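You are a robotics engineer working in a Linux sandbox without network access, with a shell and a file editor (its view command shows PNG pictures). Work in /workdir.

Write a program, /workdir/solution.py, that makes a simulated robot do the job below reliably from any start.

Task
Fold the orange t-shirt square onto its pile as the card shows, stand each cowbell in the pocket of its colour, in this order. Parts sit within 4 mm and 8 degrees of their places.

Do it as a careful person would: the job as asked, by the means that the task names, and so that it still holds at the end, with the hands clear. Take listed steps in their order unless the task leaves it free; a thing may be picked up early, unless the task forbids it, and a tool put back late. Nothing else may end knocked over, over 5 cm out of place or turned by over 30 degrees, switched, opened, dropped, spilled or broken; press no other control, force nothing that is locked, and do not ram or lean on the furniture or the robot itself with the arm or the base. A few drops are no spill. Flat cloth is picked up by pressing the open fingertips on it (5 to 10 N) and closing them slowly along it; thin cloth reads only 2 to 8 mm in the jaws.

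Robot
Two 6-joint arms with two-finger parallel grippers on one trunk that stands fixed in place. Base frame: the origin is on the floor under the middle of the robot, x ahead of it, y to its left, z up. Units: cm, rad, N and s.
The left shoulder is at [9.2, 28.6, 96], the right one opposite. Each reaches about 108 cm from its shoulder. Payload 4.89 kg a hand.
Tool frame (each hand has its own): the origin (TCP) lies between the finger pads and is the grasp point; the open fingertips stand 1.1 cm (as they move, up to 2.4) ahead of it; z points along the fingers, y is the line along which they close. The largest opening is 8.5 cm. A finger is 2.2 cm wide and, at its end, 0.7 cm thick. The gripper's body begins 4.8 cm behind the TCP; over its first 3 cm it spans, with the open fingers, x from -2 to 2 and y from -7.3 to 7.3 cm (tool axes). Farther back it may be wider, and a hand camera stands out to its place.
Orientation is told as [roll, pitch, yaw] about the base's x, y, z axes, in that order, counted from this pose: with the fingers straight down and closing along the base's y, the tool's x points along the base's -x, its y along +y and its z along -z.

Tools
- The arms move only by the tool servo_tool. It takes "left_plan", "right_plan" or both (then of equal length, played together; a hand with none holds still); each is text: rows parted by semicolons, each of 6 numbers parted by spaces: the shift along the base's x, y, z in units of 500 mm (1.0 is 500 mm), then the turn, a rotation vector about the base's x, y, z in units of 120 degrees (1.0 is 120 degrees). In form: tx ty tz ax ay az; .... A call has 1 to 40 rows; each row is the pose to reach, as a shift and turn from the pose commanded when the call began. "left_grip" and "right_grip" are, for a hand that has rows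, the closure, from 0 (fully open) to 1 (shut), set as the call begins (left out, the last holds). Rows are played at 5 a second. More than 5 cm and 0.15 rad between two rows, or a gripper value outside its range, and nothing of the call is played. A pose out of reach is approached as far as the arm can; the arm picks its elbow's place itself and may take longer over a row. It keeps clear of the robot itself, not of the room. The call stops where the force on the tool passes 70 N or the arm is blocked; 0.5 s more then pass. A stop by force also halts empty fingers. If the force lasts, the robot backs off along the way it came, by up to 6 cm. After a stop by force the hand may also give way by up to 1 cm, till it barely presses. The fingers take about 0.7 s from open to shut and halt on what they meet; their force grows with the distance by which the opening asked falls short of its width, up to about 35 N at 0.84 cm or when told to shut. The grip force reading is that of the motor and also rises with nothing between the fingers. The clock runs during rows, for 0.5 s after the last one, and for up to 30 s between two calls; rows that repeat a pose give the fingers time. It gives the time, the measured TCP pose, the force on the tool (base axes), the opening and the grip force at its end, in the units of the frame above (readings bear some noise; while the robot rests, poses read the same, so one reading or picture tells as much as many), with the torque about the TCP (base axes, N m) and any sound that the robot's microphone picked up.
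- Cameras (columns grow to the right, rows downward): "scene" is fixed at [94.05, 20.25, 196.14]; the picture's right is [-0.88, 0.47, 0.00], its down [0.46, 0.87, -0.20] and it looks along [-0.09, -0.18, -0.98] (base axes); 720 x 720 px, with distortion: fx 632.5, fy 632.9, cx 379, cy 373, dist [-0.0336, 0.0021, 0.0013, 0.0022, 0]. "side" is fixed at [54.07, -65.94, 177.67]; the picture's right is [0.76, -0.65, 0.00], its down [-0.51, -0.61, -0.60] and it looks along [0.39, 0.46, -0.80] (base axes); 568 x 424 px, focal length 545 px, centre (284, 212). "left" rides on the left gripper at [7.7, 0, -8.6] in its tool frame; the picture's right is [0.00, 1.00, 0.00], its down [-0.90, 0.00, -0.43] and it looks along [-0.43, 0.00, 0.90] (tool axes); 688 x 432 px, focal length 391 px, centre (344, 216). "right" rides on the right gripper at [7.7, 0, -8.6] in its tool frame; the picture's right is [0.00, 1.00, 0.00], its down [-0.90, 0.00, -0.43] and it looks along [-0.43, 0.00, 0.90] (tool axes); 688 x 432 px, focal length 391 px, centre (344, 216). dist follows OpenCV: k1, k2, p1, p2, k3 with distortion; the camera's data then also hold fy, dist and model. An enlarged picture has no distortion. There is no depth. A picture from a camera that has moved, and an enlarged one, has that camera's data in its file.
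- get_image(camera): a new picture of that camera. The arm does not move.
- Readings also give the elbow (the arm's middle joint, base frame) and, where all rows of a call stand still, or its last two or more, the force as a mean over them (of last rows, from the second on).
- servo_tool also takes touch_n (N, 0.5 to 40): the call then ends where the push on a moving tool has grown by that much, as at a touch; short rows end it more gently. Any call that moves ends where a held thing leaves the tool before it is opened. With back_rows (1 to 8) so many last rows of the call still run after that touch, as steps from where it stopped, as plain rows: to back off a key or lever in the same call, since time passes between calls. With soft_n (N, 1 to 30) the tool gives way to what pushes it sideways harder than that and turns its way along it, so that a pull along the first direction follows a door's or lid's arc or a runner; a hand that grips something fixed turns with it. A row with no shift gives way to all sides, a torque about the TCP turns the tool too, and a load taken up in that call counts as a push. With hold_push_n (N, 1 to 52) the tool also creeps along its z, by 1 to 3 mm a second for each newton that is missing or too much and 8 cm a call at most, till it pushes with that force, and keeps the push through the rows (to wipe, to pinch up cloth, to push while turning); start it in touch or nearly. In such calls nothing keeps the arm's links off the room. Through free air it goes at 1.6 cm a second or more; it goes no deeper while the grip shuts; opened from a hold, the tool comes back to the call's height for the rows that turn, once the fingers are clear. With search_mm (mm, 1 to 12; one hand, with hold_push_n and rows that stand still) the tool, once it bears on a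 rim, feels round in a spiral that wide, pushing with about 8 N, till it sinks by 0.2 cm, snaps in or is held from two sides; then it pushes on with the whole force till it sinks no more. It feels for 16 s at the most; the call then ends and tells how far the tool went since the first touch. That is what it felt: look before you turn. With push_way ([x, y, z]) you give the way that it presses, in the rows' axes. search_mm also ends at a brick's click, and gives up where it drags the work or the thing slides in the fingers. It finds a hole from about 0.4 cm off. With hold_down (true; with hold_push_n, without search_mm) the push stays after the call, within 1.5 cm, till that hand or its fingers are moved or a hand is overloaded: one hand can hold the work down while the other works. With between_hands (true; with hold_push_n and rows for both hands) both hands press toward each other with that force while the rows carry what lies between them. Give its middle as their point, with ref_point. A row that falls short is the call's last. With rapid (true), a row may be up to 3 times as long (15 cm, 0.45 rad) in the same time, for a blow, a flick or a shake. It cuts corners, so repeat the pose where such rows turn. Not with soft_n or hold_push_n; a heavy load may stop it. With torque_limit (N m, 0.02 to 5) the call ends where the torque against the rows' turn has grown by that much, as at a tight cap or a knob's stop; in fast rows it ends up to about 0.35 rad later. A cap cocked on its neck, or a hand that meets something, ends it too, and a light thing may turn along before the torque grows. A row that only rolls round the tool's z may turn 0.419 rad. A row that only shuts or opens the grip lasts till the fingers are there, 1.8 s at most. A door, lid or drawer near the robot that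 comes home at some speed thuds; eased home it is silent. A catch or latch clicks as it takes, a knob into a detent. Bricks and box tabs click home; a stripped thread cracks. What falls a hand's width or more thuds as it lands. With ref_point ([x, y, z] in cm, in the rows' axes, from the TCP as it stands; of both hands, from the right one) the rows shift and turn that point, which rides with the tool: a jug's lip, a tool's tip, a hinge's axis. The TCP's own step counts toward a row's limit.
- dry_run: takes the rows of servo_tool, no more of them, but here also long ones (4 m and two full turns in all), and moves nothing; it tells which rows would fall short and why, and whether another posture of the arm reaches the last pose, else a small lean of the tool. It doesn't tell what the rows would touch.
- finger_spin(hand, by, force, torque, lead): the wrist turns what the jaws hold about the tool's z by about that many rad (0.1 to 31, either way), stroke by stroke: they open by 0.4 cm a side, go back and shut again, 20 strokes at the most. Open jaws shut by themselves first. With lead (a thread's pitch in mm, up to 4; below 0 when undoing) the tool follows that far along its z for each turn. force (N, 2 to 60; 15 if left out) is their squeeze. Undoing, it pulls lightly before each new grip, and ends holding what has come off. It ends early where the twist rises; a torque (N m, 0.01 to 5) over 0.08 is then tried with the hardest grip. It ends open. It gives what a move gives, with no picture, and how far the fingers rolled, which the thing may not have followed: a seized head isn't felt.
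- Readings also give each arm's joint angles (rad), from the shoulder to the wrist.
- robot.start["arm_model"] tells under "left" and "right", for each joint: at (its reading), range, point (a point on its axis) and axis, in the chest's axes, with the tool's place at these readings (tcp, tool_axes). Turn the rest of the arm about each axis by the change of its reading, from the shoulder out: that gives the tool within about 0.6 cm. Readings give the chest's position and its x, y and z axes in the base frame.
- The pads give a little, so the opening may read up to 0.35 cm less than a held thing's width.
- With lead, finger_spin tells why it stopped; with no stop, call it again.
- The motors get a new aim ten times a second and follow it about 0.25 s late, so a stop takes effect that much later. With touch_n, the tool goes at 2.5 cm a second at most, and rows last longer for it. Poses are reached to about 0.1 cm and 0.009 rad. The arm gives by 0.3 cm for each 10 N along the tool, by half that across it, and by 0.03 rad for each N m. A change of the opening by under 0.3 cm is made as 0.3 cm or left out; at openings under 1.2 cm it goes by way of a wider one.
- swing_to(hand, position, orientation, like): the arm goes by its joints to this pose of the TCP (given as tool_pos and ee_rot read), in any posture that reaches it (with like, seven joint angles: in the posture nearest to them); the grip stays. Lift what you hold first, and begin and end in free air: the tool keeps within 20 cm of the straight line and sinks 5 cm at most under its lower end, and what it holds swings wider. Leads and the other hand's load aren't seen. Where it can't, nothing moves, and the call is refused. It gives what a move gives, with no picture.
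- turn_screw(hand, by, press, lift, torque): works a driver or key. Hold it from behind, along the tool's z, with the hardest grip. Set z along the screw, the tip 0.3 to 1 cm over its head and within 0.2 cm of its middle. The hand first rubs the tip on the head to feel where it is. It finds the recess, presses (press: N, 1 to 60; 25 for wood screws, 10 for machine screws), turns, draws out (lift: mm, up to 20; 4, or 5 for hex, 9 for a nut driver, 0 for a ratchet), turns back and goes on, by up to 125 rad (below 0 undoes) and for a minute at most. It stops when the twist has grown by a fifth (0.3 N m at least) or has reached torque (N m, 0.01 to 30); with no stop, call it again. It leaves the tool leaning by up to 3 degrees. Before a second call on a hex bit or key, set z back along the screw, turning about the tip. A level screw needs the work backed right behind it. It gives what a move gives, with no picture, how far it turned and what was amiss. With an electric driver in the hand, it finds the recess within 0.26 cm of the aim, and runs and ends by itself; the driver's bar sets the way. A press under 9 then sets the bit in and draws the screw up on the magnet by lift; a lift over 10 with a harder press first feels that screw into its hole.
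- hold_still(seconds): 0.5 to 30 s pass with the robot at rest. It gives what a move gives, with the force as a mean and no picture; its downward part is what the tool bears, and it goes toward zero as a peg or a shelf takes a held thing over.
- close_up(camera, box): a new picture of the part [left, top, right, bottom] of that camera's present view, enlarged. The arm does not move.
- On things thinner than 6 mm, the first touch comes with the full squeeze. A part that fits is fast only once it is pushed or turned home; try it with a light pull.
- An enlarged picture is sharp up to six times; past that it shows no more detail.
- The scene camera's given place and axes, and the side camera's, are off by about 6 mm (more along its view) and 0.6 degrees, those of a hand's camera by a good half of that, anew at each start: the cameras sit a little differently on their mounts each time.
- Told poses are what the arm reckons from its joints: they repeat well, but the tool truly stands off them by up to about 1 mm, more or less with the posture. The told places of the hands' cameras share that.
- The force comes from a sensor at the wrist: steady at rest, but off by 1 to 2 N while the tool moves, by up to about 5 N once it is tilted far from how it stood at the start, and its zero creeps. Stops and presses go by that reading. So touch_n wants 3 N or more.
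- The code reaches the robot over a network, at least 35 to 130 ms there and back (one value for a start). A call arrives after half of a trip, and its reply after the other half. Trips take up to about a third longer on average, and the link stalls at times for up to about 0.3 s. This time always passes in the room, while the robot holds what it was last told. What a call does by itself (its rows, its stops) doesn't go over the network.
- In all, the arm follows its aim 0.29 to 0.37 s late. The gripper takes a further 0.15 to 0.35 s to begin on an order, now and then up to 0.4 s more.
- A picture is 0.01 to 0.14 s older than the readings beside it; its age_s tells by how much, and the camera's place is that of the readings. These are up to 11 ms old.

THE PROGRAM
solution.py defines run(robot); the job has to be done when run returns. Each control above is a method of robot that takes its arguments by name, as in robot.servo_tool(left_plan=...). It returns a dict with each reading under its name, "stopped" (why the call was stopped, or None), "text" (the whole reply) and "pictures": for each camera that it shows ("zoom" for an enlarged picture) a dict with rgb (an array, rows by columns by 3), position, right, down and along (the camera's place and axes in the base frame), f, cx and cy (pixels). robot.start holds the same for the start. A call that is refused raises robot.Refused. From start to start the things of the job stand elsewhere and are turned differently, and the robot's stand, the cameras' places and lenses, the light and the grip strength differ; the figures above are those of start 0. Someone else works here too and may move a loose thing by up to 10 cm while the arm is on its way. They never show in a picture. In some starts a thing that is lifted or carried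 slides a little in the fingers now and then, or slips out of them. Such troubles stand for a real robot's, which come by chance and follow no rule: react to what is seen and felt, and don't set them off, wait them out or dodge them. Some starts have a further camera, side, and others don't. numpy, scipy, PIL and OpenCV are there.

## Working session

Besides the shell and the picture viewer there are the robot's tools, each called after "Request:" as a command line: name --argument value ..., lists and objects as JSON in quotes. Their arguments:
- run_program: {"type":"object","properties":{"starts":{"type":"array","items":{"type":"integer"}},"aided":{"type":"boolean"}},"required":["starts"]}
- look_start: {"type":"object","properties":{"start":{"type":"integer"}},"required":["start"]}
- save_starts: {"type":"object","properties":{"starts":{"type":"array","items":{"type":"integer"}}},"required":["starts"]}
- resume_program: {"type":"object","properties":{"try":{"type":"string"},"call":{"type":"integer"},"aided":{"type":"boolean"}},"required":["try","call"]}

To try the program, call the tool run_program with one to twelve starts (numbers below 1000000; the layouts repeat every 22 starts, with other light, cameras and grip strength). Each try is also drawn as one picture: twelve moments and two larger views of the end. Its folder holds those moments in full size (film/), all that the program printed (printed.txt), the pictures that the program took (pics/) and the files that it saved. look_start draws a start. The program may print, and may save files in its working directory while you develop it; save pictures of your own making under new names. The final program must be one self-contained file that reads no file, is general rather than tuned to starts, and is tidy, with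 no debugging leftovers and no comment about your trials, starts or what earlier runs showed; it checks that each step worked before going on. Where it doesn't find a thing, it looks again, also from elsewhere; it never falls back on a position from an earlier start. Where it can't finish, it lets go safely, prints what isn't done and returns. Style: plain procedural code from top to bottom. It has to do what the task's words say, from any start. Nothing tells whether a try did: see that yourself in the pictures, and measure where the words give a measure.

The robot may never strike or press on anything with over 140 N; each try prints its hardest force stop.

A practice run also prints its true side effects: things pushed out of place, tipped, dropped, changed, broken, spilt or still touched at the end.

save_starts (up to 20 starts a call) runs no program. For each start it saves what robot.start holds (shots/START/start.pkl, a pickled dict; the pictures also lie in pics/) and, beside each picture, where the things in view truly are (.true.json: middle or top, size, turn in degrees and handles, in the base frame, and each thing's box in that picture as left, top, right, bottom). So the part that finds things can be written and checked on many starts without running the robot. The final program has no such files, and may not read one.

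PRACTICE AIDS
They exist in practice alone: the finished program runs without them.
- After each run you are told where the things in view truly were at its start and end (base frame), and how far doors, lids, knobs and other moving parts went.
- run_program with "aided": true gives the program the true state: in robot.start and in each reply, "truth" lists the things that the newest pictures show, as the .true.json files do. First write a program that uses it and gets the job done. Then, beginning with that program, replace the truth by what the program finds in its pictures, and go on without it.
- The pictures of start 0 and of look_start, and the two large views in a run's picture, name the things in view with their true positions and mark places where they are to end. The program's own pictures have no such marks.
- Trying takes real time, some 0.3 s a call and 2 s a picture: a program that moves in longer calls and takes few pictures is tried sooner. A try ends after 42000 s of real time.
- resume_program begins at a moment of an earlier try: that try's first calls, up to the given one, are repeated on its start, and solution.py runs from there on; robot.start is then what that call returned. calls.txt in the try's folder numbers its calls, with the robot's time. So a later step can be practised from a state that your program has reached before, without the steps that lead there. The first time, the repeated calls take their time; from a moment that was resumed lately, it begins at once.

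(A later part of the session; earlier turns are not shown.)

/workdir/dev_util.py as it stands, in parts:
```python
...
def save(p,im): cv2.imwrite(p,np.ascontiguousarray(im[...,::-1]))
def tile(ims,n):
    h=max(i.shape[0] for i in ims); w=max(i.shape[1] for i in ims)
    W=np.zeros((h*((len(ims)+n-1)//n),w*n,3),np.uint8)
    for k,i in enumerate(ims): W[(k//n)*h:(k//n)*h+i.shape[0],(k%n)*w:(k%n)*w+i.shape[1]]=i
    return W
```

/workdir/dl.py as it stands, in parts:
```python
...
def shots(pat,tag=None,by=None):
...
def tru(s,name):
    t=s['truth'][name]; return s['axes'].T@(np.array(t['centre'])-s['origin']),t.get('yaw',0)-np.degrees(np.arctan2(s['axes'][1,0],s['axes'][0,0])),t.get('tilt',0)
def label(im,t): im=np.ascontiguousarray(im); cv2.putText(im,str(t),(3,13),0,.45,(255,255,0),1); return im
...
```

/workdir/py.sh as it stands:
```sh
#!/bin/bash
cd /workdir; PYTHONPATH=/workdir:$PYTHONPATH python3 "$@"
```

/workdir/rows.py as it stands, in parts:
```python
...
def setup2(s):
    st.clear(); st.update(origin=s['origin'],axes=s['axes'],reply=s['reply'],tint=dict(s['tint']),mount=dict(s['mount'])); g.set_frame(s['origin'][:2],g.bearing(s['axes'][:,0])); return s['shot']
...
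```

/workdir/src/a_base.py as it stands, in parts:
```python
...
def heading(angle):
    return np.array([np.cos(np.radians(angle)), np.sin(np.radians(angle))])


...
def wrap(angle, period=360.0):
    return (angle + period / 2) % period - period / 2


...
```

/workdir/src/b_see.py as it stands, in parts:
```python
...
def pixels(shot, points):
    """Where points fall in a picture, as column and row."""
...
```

```bash
cd /workdir && cat src/b_see.py
```

```text
# ---------------------------------------------------------------- pictures

def in_table_frame(picture, camera):
    """A picture's data in the table's frame. A hand's camera is placed by what it saw of its fingers."""
    shot = dict(picture, camera=camera, position=state["axes"].T @ (picture["position"] - state["origin"]))
    for name in ("right", "down", "along"):
        shot[name] = state["axes"].T @ picture[name]
    if camera in state["mount"]:
        position, turn = measured(camera)
        shot["position"] = position + turn @ state["mount"][camera]
    return shot


def take(camera):
    """A new picture from a hand. Its first ones also calibrate that camera."""
    picture = state["robot"].get_image(camera=camera)["pictures"][camera]
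    if camera not in state["mount"] and opening(camera) > OPEN - 0.2:
        note_mount(camera, picture)
    if camera not in state["tint"]:
        note_tint(in_table_frame(picture, camera), (30, -60), (28, 58))
    return in_table_frame(picture, camera)


def pixels(shot, points):
    """Where points fall in a picture, as column and row."""
    ray = points - shot["position"]
    depth = np.maximum(ray @ shot["along"], 1e-3)
    x, y = np.clip(ray @ shot["right"] / depth, -3, 3), np.clip(ray @ shot["down"] / depth, -3, 3)
    if shot.get("dist") is not None:
        k1, k2, p1, p2, k3 = shot["dist"]
        r2 = x * x + y * y
        gain = 1 + k1 * r2 + k2 * r2 ** 2 + k3 * r2 ** 3
        x, y = x * gain + 2 * p1 * x * y + p2 * (r2 + 2 * x * x), y * gain + p1 * (r2 + 2 * y * y) + 2 * p2 * x * y
    return np.stack([shot["f"] * x + shot["cx"] - 0.5, shot.get("fy", shot["f"]) * y + shot["cy"] - 0.5], -1)


def plan_view(shot, middle, half, height=0.0, scale=6):
    """A picture redrawn as a map of the plane at this height; x runs down the rows, y along the columns."""
    half = np.broadcast_to(half, 2)
    axes = [middle[i] - half[i] + np.arange(int(2 * half[i] * scale) + 1) / scale for i in (0, 1)]
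    places = np.stack(np.meshgrid(*axes, indexing="ij"), -1)
    where = pixels(shot, np.dstack([places, np.full(places.shape[:2], height)])).astype(np.float32)
    clear = np.ones(shot["rgb"].shape[:2], np.uint8)
    if shot["camera"] in HANDS:
        for side in (-1, 1):
            fingers = np.array([(0.28, 0.25), (0.32, 0.13), (0.44, 0.13), (0.72, 0.38), (1.0, 0.44), (1.0, 0.6), (0.42, 0.6)])
            cv2.fillPoly(clear, [(fingers * (side, 1) * shot["f"] + (shot["cx"], shot["cy"])).astype(np.int32)], 0)
    rgb = cv2.remap(cv2.GaussianBlur(shot["rgb"], (0, 0), 0.8), where, None, cv2.INTER_LINEAR)
    logs = np.log(rgb.astype(np.float32) + 3)
    eye = shot["position"]
    return {"rgb": rgb, "places": places, "scale": scale, "light": logs.mean(-1),
            "behind": eye[:2] + (places - eye[:2]) * eye[2] / (eye[2] - height),
            "seen": cv2.remap(clear, where, None, cv2.INTER_NEAREST) > 0,
            "chroma": logs[..., ::2] - logs[..., 1:2] - state["tint"].get(shot["camera"], 0.0)}


def note_tint(shot, middle, half):
    """Takes the table top, the bluest large thing in view, as a camera's colour reference."""
    state["tint"].pop(shot["camera"], None)
    view = plan_view(shot, middle, half, scale=2)
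    chroma = view["chroma"][view["seen"] & (view["light"] > np.log(45))]
    if len(chroma) < 100:
        raise Trouble("the table is not in view")
    blueness = 2 * chroma[:, 1] - chroma[:, 0]
    low, high = np.percentile(blueness, [85, 96])
    tint = np.median(chroma[(blueness >= low) & (blueness <= high)], 0)
    state["tint"][shot["camera"]] = np.median(chroma[np.linalg.norm(chroma - tint, axis=1) < 0.15], 0)


def opened(mask, size):
    disc = cv2.getStructuringElement(cv2.MORPH_ELLIPSE, (int(size) | 1, int(size) | 1))
    return cv2.morphologyEx(mask.astype(np.uint8), cv2.MORPH_OPEN, disc) > 0


def grown(mask, size):
    disc = cv2.getStructuringElement(cv2.MORPH_ELLIPSE, (int(size) | 1, int(size) | 1))
    return cv2.dilate(mask.astype(np.uint8), disc) > 0


def blobs(mask, least):
    """The connected parts of a mask with at least so many pixels, largest first."""
    _, labels, stats, _ = cv2.connectedComponentsWithStats(mask.astype(np.uint8))
    return [labels == i + 1 for i in np.argsort(-stats[1:, 4]) if stats[i + 1, 4] >= least]


def edge_field(shot):
    """For each pixel the edge's strength (0 to 1) and its direction, as a vector at twice the angle."""
    if "edges" not in shot:
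        logs = np.log(cv2.GaussianBlur(shot["rgb"].astype(np.float32), (0, 0), 1.1) + 12)
        light = logs.mean(-1, keepdims=True)
        channels = light + 2.0 * (logs - light)
        dx, dy = (cv2.Sobel(channels, -1, *order) / 8 for order in ((1, 0), (0, 1)))
        field = np.dstack([(dy * dy - dx * dx).mean(-1), (-2 * dx * dy).mean(-1)])
        strength = np.linalg.norm(field, axis=-1, keepdims=True) ** 0.5 + 1e-6
        shot["edges"] = field / strength / (strength + 0.05)
    return shot["edges"]


def edge_match(shot, outline, shifts):
    """How well an outline, under each of the shifts, lies on the picture's edges."""
    ends = pixels(shot, outline)
    run = (ends[:, 1] - ends[:, 0]) @ (1, 1j)
    way = run ** 2 / (np.abs(run) ** 2 + 1e-9)
    weight = np.abs(run) * np.all((ends[:, 0] > 0) & (ends[:, 0] < shot["rgb"].shape[1::-1]), 1)
    weight /= max(weight.sum(), 0.4 * np.abs(run).sum())
    found = cv2.remap(edge_field(shot), pixels(shot, outline.mean(1) + shifts[:, None]).astype(np.float32), None, cv2.INTER_LINEAR)
    return found[..., 0] @ (way.real * weight) + found[..., 1] @ (way.imag * weight)


def grid(span, step, dimensions=2):
    marks = np.arange(-round(span / step), round(span / step) + 1) * step
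    return np.stack(np.meshgrid(*[marks] * dimensions, *[[0.0]] * (3 - dimensions)), -1).reshape(-1, 3)


def best_fit(shot, outline_at, place, yaws, span, step):
    """The score, place and yaw at which an outline fits best, searched first widely and then finely."""
    best = (-1.0, place, 0.0)
    for _ in range(3):
        shifts = grid(span, step)
        for yaw in yaws:
            scores = edge_match(shot, outline_at(place, yaw), shifts)
            if scores.max() > best[0]:
                best = scores.max(), place + shifts[np.argmax(scores), :2], yaw
        score, place, yaw = best
        span, step, yaws = step, step / 2.5, yaw + (yaws[1] - yaws[0]) * np.array([-0.8, -0.4, 0, 0.4, 0.8])
        best = (-1.0, place, yaw)
    return score, place, yaw


def note_mount(hand, picture):
    """Finds where a hand's camera really sits, from the edges of the open fingers in its picture."""
    turn = state["axes"] @ measured(hand)[1]
    shot = dict(picture, position=CAMERA_MOUNT, **{name: turn.T @ picture[name] for name in ("right", "down", "along")})
    lines = ([(1.1, 4.44, 1.0), (1.1, 4.44, -2.65)], [(1.1, 4.96, 1.0), (1.1, 4.96, -2.65), (1.1, 4.44, -2.65)],
             [(1.1, 4.96, 1.1), (1.1, 4.26, 1.1)], [(-1.0, 4.26, 0.6), (-1.0, 4.26, -1.85)],
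             [(0.8, 4.26, 1.02), (-0.7, 4.26, 1.02)])
    outline = np.vstack([pieces(np.multiply(line, (1, side, 1))) for line in lines for side in (-1, 1)])
    shift = np.zeros(3)
    for span, step in ((1.2, 0.1), (0.14, 0.02)):
        shifts = shift + grid(span, step, 3)
        scores = edge_match(shot, outline, shifts)
        shift = shifts[np.argmax(scores)]
    if scores.max() > 0.5:
        state["mount"][hand] = CAMERA_MOUNT - shift


def look_pose(hand, place, distance, slant=15.0, yaw=None):
    """A pose whose camera sees the place from this distance, in the picture's free upper half."""
    if yaw is None:
        yaw = bearing(place - state["shoulder"][hand][:2])
    for slant in np.arange(slant, 60, 3):
        turn = grip_turn(yaw, slant - 17)
        eye = np.array([*(place - distance * np.sin(np.radians(slant)) * heading(yaw)),
                        distance * np.cos(np.radians(slant))])
        pose = eye - turn @ CAMERA_MOUNT, turn
        if posture(hand, pose)[0] > 1.5:
            break
    return pose


def look(place, distance, slant=15.0, yaw=None, hand=None):
    """A picture of a place, by default from the nearer hand; the other hand gets out of the way."""
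    place = np.asarray(place, float)
    hand = hand or nearer_hand(place)
    travel({hand: look_pose(hand, place, distance, slant, yaw)}, {hand: OPEN})
    return take(hand)


# ---------------------------------------------------------------- the table

def top_and_rim(view):
    """The table's blue top, and whatever is as warm in colour as its wooden rim."""
    top = view["seen"] & (np.linalg.norm(view["chroma"], axis=-1) < 0.2) & (view["light"] > np.log(30))
    return opened(top, 1.5 * view["scale"]), view["seen"] & (view["chroma"][..., 0] > 0.3)


def table_edge(view, axis):
    """Where the table's front edge (axis 0) or left end (axis 1) lies, and how many cm of it show."""
    top, rim = top_and_rim(view)
    inward, gap = (1, -1)[axis], round(0.6 * view["scale"])
    counts = (np.roll(top, -inward * gap, axis) & np.roll(rim, inward * gap, axis)).sum(1 - axis)
    counts[:gap + 1] = counts[-gap - 1:] = 0
    best = np.argmax(counts)
    near = slice(max(best - 2 * gap, 0), best + 2 * gap + 1)
    offsets = view["places"].mean(1 - axis)[near, axis]
    return np.average(offsets, weights=counts[near] + 1e-6) - inward * TABLE_RIM, counts[best] / view["scale"]


def set_frame(corner, angle):
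    state["origin"], state["axes"] = np.array([*corner, TABLE_TOP]), about_z(angle)
    state["shoulder"] = {hand: state["axes"].T @ ((6.0, 42.0 * SIDE[hand], 96.0) - state["origin"]) for hand in HANDS}
    state["aim"] = {hand: measured(hand) for hand in HANDS}


def shift_frame(shift):
    set_frame((state["origin"] + state["axes"] @ (*shift, 0))[:2], bearing(state["axes"][:, 0]))


def find_table(picture):
    """Sets the frame roughly, from the scene camera's picture. Tells whether the table's corner was found."""
    set_frame((0.0, 0.0), 0.0)
    shot = in_table_frame(picture, "scene")
    note_tint(shot, (85, -15), (55, 75))
    view = plan_view(shot, (90, -15), (75, 115), scale=3)
    top, rim = top_and_rim(view)
    edges = view["places"][grown(top, 3) & ~top & grown(rim, 5)]

    def sharpness(angle):
        return sum(np.sum(np.histogram(edges @ heading(angle + turn), np.arange(-220, 220, 0.7))[0] ** 2.0)
                   for turn in (0, 90))

    angle = max(np.arange(0, 90, 0.25), key=sharpness)
    spread = view["places"][blobs(top, 1)[0]]
    set_frame((0.0, 0.0), min(angle, angle - 90, key=lambda depth: np.std(spread @ heading(depth))))
    view = plan_view(in_table_frame(picture, "scene"), (45, -10), (75, 110), scale=4)
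    (front, front_length), (end, end_length) = table_edge(view, 0), table_edge(view, 1)
    shift_frame((front, end))
    return front_length > 30 and end_length > 11
```

```bash
cd /workdir && cat > tmp/ce.py <<'E'
# stack pictures aligned with the upper pile shirt (truth), collar up
from rows import *
pat=sys.argv[1]; which=sys.argv[2] if len(sys.argv)>2 else 'first'; cells={}
sc=11
for s in shots(pat):
    if 'stack_outline' in s['by'] and 'pile1' in s['truth'] and (which=='last' or s['dir'] not in cells):
        sh=setup2(s); t=tru(s,'pile1'); mid=t[0][:2]; yaw=g.wrap(t[1]+90,180)
        a=np.arange(-15*sc,16*sc)[::-1]/sc; b=np.arange(-12*sc,12*sc)[::-1]/sc
        A,B=np.meshgrid(a,b,indexing='ij'); P=mid+A[...,None]*g.heading(yaw)+B[...,None]*g.heading(yaw+90)
        w=g.pixels(sh,np.dstack([P,np.full(A.shape,4.8)])).astype(np.float32)
        im=cv2.remap(sh['rgb'],w,None,cv2.INTER_LINEAR)
        cv2.rectangle(im,(int((12-9.1)*sc),int((16-10.95)*sc)),(int((12+9.1)*sc),int((16+10.95)*sc)),(0,255,255),1)
        cells[s['dir']]=label(im,'%d/%d'%(s['start'],s['start']%22))
save('/workdir/tmp/a.jpg',tile(list(cells.values()),6))
E
./py.sh tmp/ce.py '02[34]*'
```

```text
(no output)
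```

View /workdir/tmp/a.jpg

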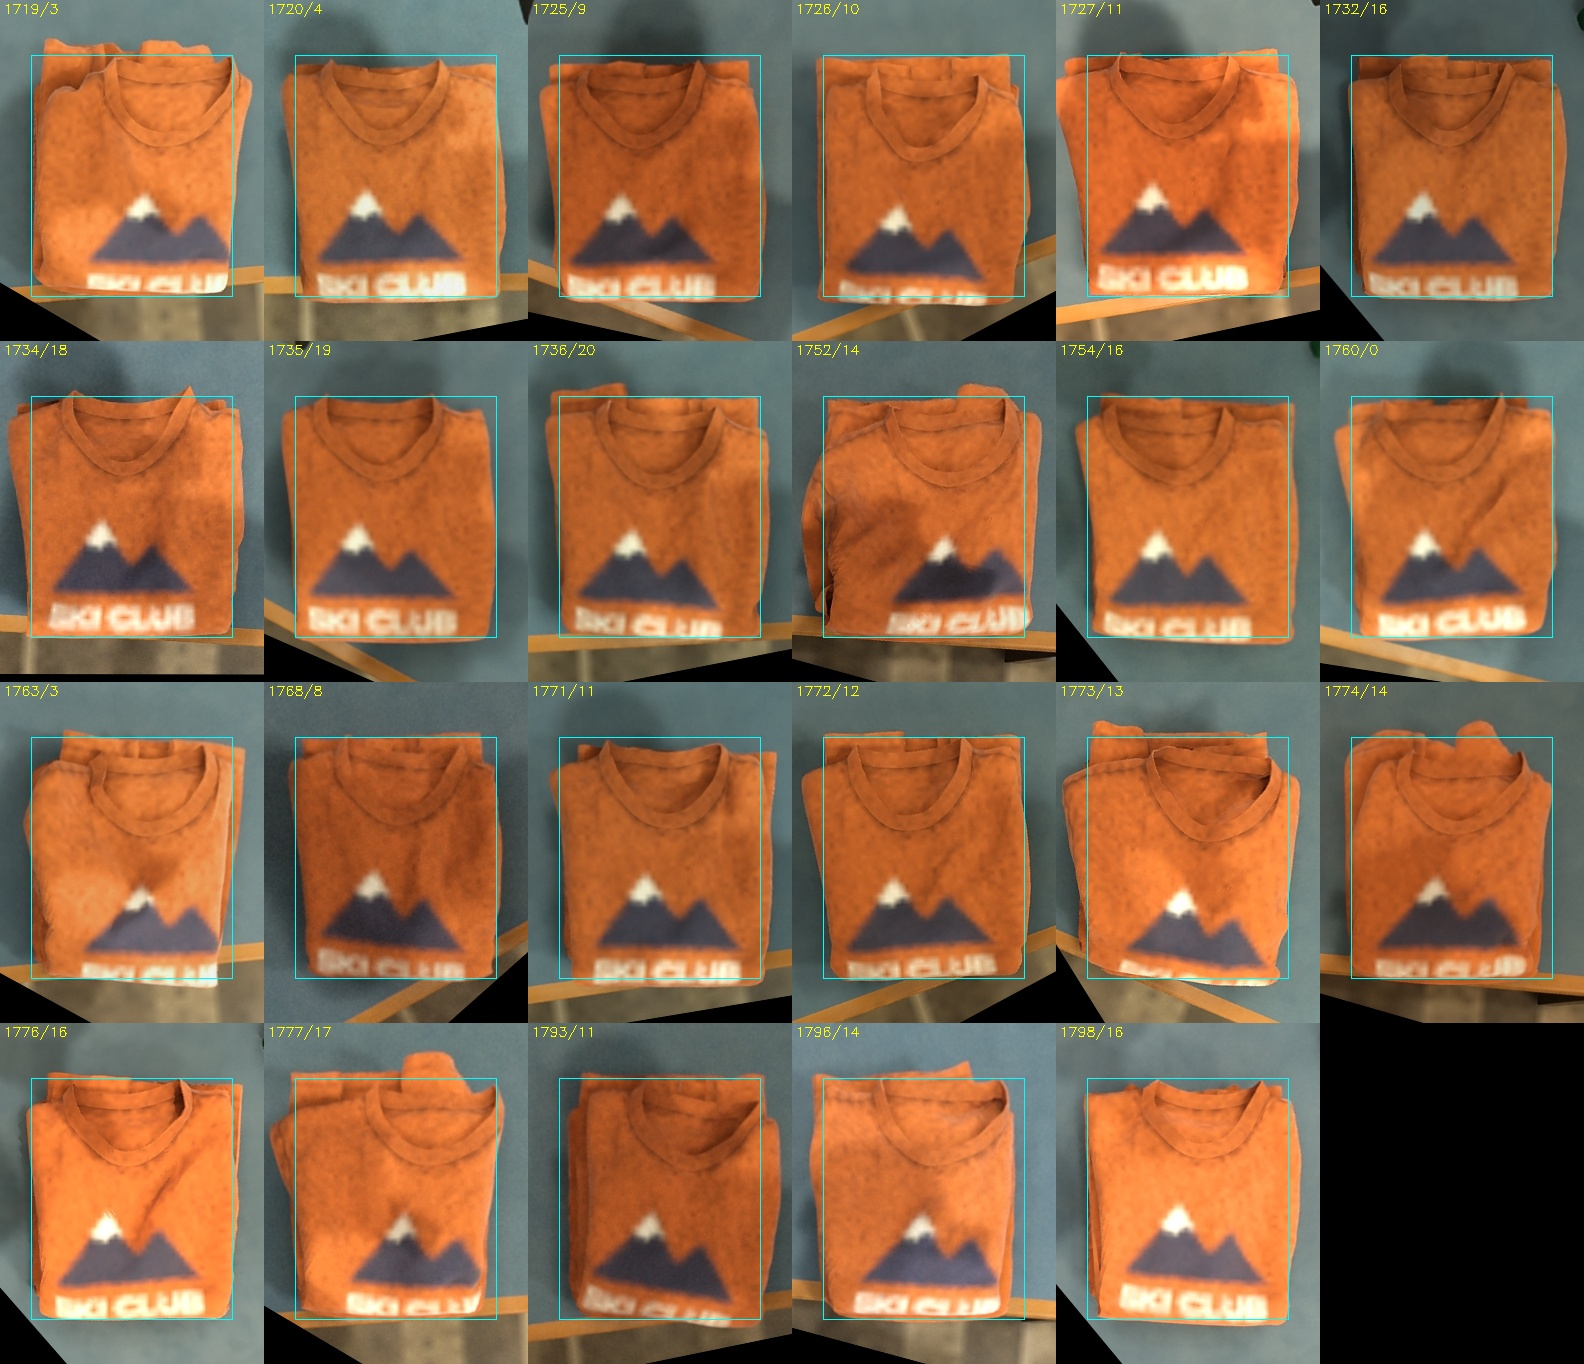

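```bash
cd /workdir && cat tmp/skew.py; python3 tmp/skew.py '02[34]*' | cut -c1-200; grep -h 'OVERHANG' runs/024_start1777/log.txt | head -1 | cut -c1-900
```

```text
import sys,glob,pickle,numpy as np,re
def hd(a): return np.array([np.cos(np.radians(a)),np.sin(np.radians(a))])
for d in sorted(sum((glob.glob('/workdir/runs/'+p) for p in sys.argv[1:]),[])):
    try: S=pickle.load(open(d+'/shots.pkl','rb')); L=open(d+'/log.txt').read()
    except Exception: continue
    m=re.search(r'WORKPLACE \[.*?\] (\S+) (\S+)',L)
    if not m: continue
    det=float(m[1]); k=int(d.split('start')[-1].split('_')[0])
    def T(s): return s['truth'].get('orange t-shirt')
    def rect(t,toward):
        c=np.array(t['corners'])[:,:2]; mid=c.mean(0); e=[c[1]-c[0],c[2]-c[1]]
        a=max(e+[-x for x in e],key=lambda v:v@toward/np.linalg.norm(v)); b=[x for x in e if abs(x@a)/np.linalg.norm(x)/np.linalg.norm(a)<.5][0]
        return mid,a/np.linalg.norm(a),np.linalg.norm(a),np.linalg.norm(b)
    def row(t,mid=None,u=None):
        c=np.array(t['own_corners'])[:,:2]; n=np.array(t['neck'][:2]); m0,u0,l,w=rect(t,n-np.array(t['centre'][:2]))
        if mid is None: mid,u=m0,u0
        v=np.array([-u[1],u[0]])*det
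        h=np.sort((c[:2]-mid)@v)[::-1]
        return 'size %.1fx%.1f off %+.1f,%+.1f %+3.0f° hem %+.1f %+.1f (mid %+.1f gap %.1f, at %.1f) neck %+.1f at %.1f'%(l,w,(m0-mid)@u,(m0-mid)@v,det*np.degrees(np.arctan2(u[0]*u0[1]-u[1]*u0[0],u@u0)),*h,h.mean(),h[0]-h[1],((c[:2]-mid)@u).mean(),(n-mid)@v,(n-mid)@u)
    P=[s for s in S if 'see_packet' in s['by']]; O=[s for s in S if 'overhang' in s['by'] or 'stack_outline' in s['by']]
    if not P or not O or not T(P[-1]) or 'pile1' not in O[0]['truth']: continue
    p=O[0]['truth']['pile1']; u=hd(p['yaw']+90); n=np.array(T(O[0])['neck'][:2])-p['centre'][:2]; u=u*np.sign(u@n)
    print(k,'L%-2d'%(k%22),'M' if det<0 else ' ','P',row(T(P[-1])).replace('off +0.0,+0.0  +0° ','').replace('off +0.0,-0.0  -0° ',''),'\n           S',row(T(O[0]),np.array(p['centre'][:2]),u))
1719 L3  M P size 19.4x16.1 off +0.0,+0.0  -0° hem +0.6 -3.4 (mid -1.4 gap 4.1, at 9.3) neck +1.6 at 9.2 
           S size 18.1x18.5 off -0.3,+0.5  +8° hem +1.5 -3.9 (mid -1.2 gap 5.4, at 11.0) neck +2.5 at 8.7
1720 L4    P size 19.1x17.3 hem +0.5 -2.5 (mid -1.0 gap 3.0, at 9.1) neck +0.1 at 9.5 
           S size 20.6x17.2 off -0.3,-0.0  -0° hem +2.6 -3.3 (mid -0.4 gap 5.9, at 9.9) neck +0.9 at 9.2
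1725 L9    P size 19.8x17.9 hem -1.0 -3.6 (mid -2.3 gap 2.6, at 9.6) neck -0.1 at 9.3 
           S size 20.7x17.5 off -0.1,+0.5  +2° hem +1.3 -3.4 (mid -1.1 gap 4.6, at 10.2) neck +1.0 at 8.9
1726 L10   P size 21.5x17.2 hem -0.7 -3.1 (mid -1.9 gap 2.4, at 9.9) neck -1.9 at 9.4 
           S size 21.9x17.5 off -0.1,+0.7  +2° hem +1.2 -2.5 (mid -0.7 gap 3.7, at 10.4) neck -0.6 at 8.6
1727 L11   P size 19.6x17.3 hem +0.5 -3.8 (mid -1.6 gap 4.3, at 9.3) neck -0.2 at 10.5 
           S size 21.4x19.2 off -0.0,+1.0  -0° hem +4.1 -3.8 (mid +0.2 gap 7.9, at 10.7) neck +0.7 at 9.7
1732 L16   P size 20.1x16.0 hem -0.7 -2.9 (mid -1.8 gap 2.2, at 9.9) neck -0.5 at 9.9 
           S size 21.0x16.5 off -0.1,-0.2  -2° hem +0.4 -3.4 (mid -1.5 gap 3.7, at 10.5) neck -0.2 at 8.7
1734 L18   P size 19.1x17.6 hem +1.0 -3.0 (mid -1.0 gap 4.0, at 9.6) neck -0.1 at 9.2 
           S size 20.6x17.4 off -0.4,+0.6  +0° hem +3.5 -3.2 (mid +0.1 gap 6.7, at 10.3) neck -0.0 at 10.0
1735 L19   P size 19.9x17.2 hem +0.9 -1.4 (mid -0.3 gap 2.3, at 9.0) neck +0.9 at 10.4 
           S size 20.2x17.0 off -0.6,+0.5  +1° hem +2.1 -2.0 (mid +0.1 gap 4.1, at 9.2) neck +1.4 at 9.8
1736 L20   P size 20.3x17.6 hem -0.4 -3.2 (mid -1.8 gap 2.8, at 9.7) neck +0.0 at 9.3 
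           S size 21.0x18.8 off +0.3,+0.2  +1° hem +3.1 -3.8 (mid -0.3 gap 6.9, at 11.2) neck -0.2 at 9.0
1752 L14 M P size 19.1x16.6 off +0.0,+0.0  -0° hem +1.7 -2.4 (mid -0.4 gap 4.0, at 9.5) neck +1.6 at 10.0 
           S size 18.1x17.9 off -0.5,+0.5  +4° hem +4.3 -3.3 (mid +0.5 gap 7.6, at 10.5) neck +1.9 at 8.8
1754 L16   P size 19.5x17.4 hem -0.5 -3.0 (mid -1.7 gap 2.5, at 9.6) neck +2.7 at 9.7 
           S size 20.4x17.2 off -0.1,-0.6  -0° hem +0.5 -4.0 (mid -1.7 gap 4.5, at 10.2) neck +1.6 at 8.6
1760 L0    P size 19.3x16.1 hem -0.2 -1.3 (mid -0.7 gap 1.2, at 9.4) neck -0.4 at 9.3 
           S size 20.9x15.9 off +0.2,+0.5  +3° hem +1.5 -0.8 (mid +0.3 gap 2.3, at 10.4) neck +0.4 at 9.8
1763 L3  M P size 19.9x15.3 off +0.0,+0.0  -0° hem +0.5 -2.0 (mid -0.7 gap 2.5, at 9.2) neck -0.3 at 9.8 
           S size 21.7x16.6 off -0.1,+1.2  +8° hem +4.5 -0.3 (mid +2.1 gap 4.9, at 10.2) neck +1.4 at 8.8
1768 L8    P size 19.6x16.3 hem +0.6 -1.2 (mid -0.3 gap 1.7, at 9.5) neck +0.4 at 9.4 
           S size 21.5x15.8 off +0.2,+0.1  +3° hem +1.5 -2.0 (mid -0.3 gap 3.6, at 10.7) neck -1.0 at 9.4
1771 L11   P size 18.9x17.4 hem +0.5 -2.1 (mid -0.8 gap 2.6, at 9.2) neck -0.4 at 10.3 
           S size 19.9x17.6 off -0.5,-1.3  -3° hem -0.3 -4.9 (mid -2.6 gap 4.5, at 9.5) neck -0.8 at 9.5
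1772 L12   P size 20.5x16.3 hem +0.5 -1.8 (mid -0.6 gap 2.4, at 10.1) neck -0.5 at 10.1 
           S size 21.2x17.8 off +0.1,+0.0  -2° hem +1.6 -2.5 (mid -0.4 gap 4.1, at 10.8) neck +0.7 at 9.3
1773 L13 M P size 21.1x14.3 off +0.0,+0.0  -0° hem +1.6 -1.1 (mid +0.2 gap 2.7, at 8.4) neck +1.2 at 6.0 
           S size 21.9x17.3 off +0.9,-0.8  -3° hem +1.0 -4.0 (mid -1.5 gap 5.0, at 10.3) neck +1.6 at 8.9
1774 L14 M P size 19.5x15.1 off +0.0,+0.0  -0° hem +0.4 -0.8 (mid -0.2 gap 1.2, at 9.2) neck -0.3 at 9.7 
           S size 16.7x15.6 off -0.7,-0.5  +6° hem +1.6 -3.5 (mid -1.0 gap 5.1, at 11.1) neck +0.5 at 7.9
1776 L16   P size 19.0x17.0 hem -1.4 -2.4 (mid -1.9 gap 1.1, at 9.3) neck -0.3 at 10.1 
           S size 20.7x16.0 off +0.0,-0.5  -6° hem +0.0 -4.1 (mid -2.0 gap 4.1, at 10.5) neck +0.2 at 9.3
1777 L17 M P size 20.0x16.5 off +0.0,+0.0  -0° hem +0.9 -3.7 (mid -1.4 gap 4.6, at 9.3) neck +2.3 at 8.4 
           S size 19.2x17.6 off -0.1,-0.8  +5° hem +1.7 -5.0 (mid -1.6 gap 6.7, at 11.3) neck +2.7 at 8.4
1793 L11   P size 21.6x16.3 hem +0.4 -2.7 (mid -1.2 gap 3.1, at 9.9) neck -1.0 at 9.3 
           S size 22.2x16.1 off +0.5,-0.6  -1° hem -1.4 -4.7 (mid -3.0 gap 3.4, at 10.7) neck -3.0 at 8.8
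1796 L14 M P size 20.2x15.4 off +0.0,+0.0  -0° hem +1.2 -0.3 (mid +0.5 gap 1.5, at 8.6) neck +1.4 at 6.2 
           S size 21.9x15.9 off +0.9,-1.9  -7° hem -1.5 -2.7 (mid -2.1 gap 1.2, at 10.2) neck +1.0 at 9.4
1798 L16   P size 20.0x16.5 hem +0.3 -1.6 (mid -0.7 gap 1.8, at 9.3) neck -0.9 at 10.8 
           S size 21.0x16.5 off -0.7,+0.1  +0° hem +1.9 -2.7 (mid -0.4 gap 4.6, at 9.7) neck -1.6 at 9.1
OVERHANG [3.06, 1.87, -0.27, 0.68] at [5.84, 10.94] pile0 [12.1, -70.5, 1.0] -6 pile1 [11.1, -70.5, 3.1] -4 {'centre': [10.4, -70.5, 5.7], 'corners': [[0.3, -76.2, 6.8], [19.3, -79.2, 7.2], [22.8, -61.9, 5.2], [1.8, -61.2, 5.1]], 'top_z': 82.7, 'own_corners': [[22.2, -66.3, 5.7], [22.9, -73.1, 5.7], [10.4, -71.2, 6.6], [15.0, -68.9, 4.7]], 'lies_open': 0.3, 'neck': [19.3, -73.8, 6.8]}
```

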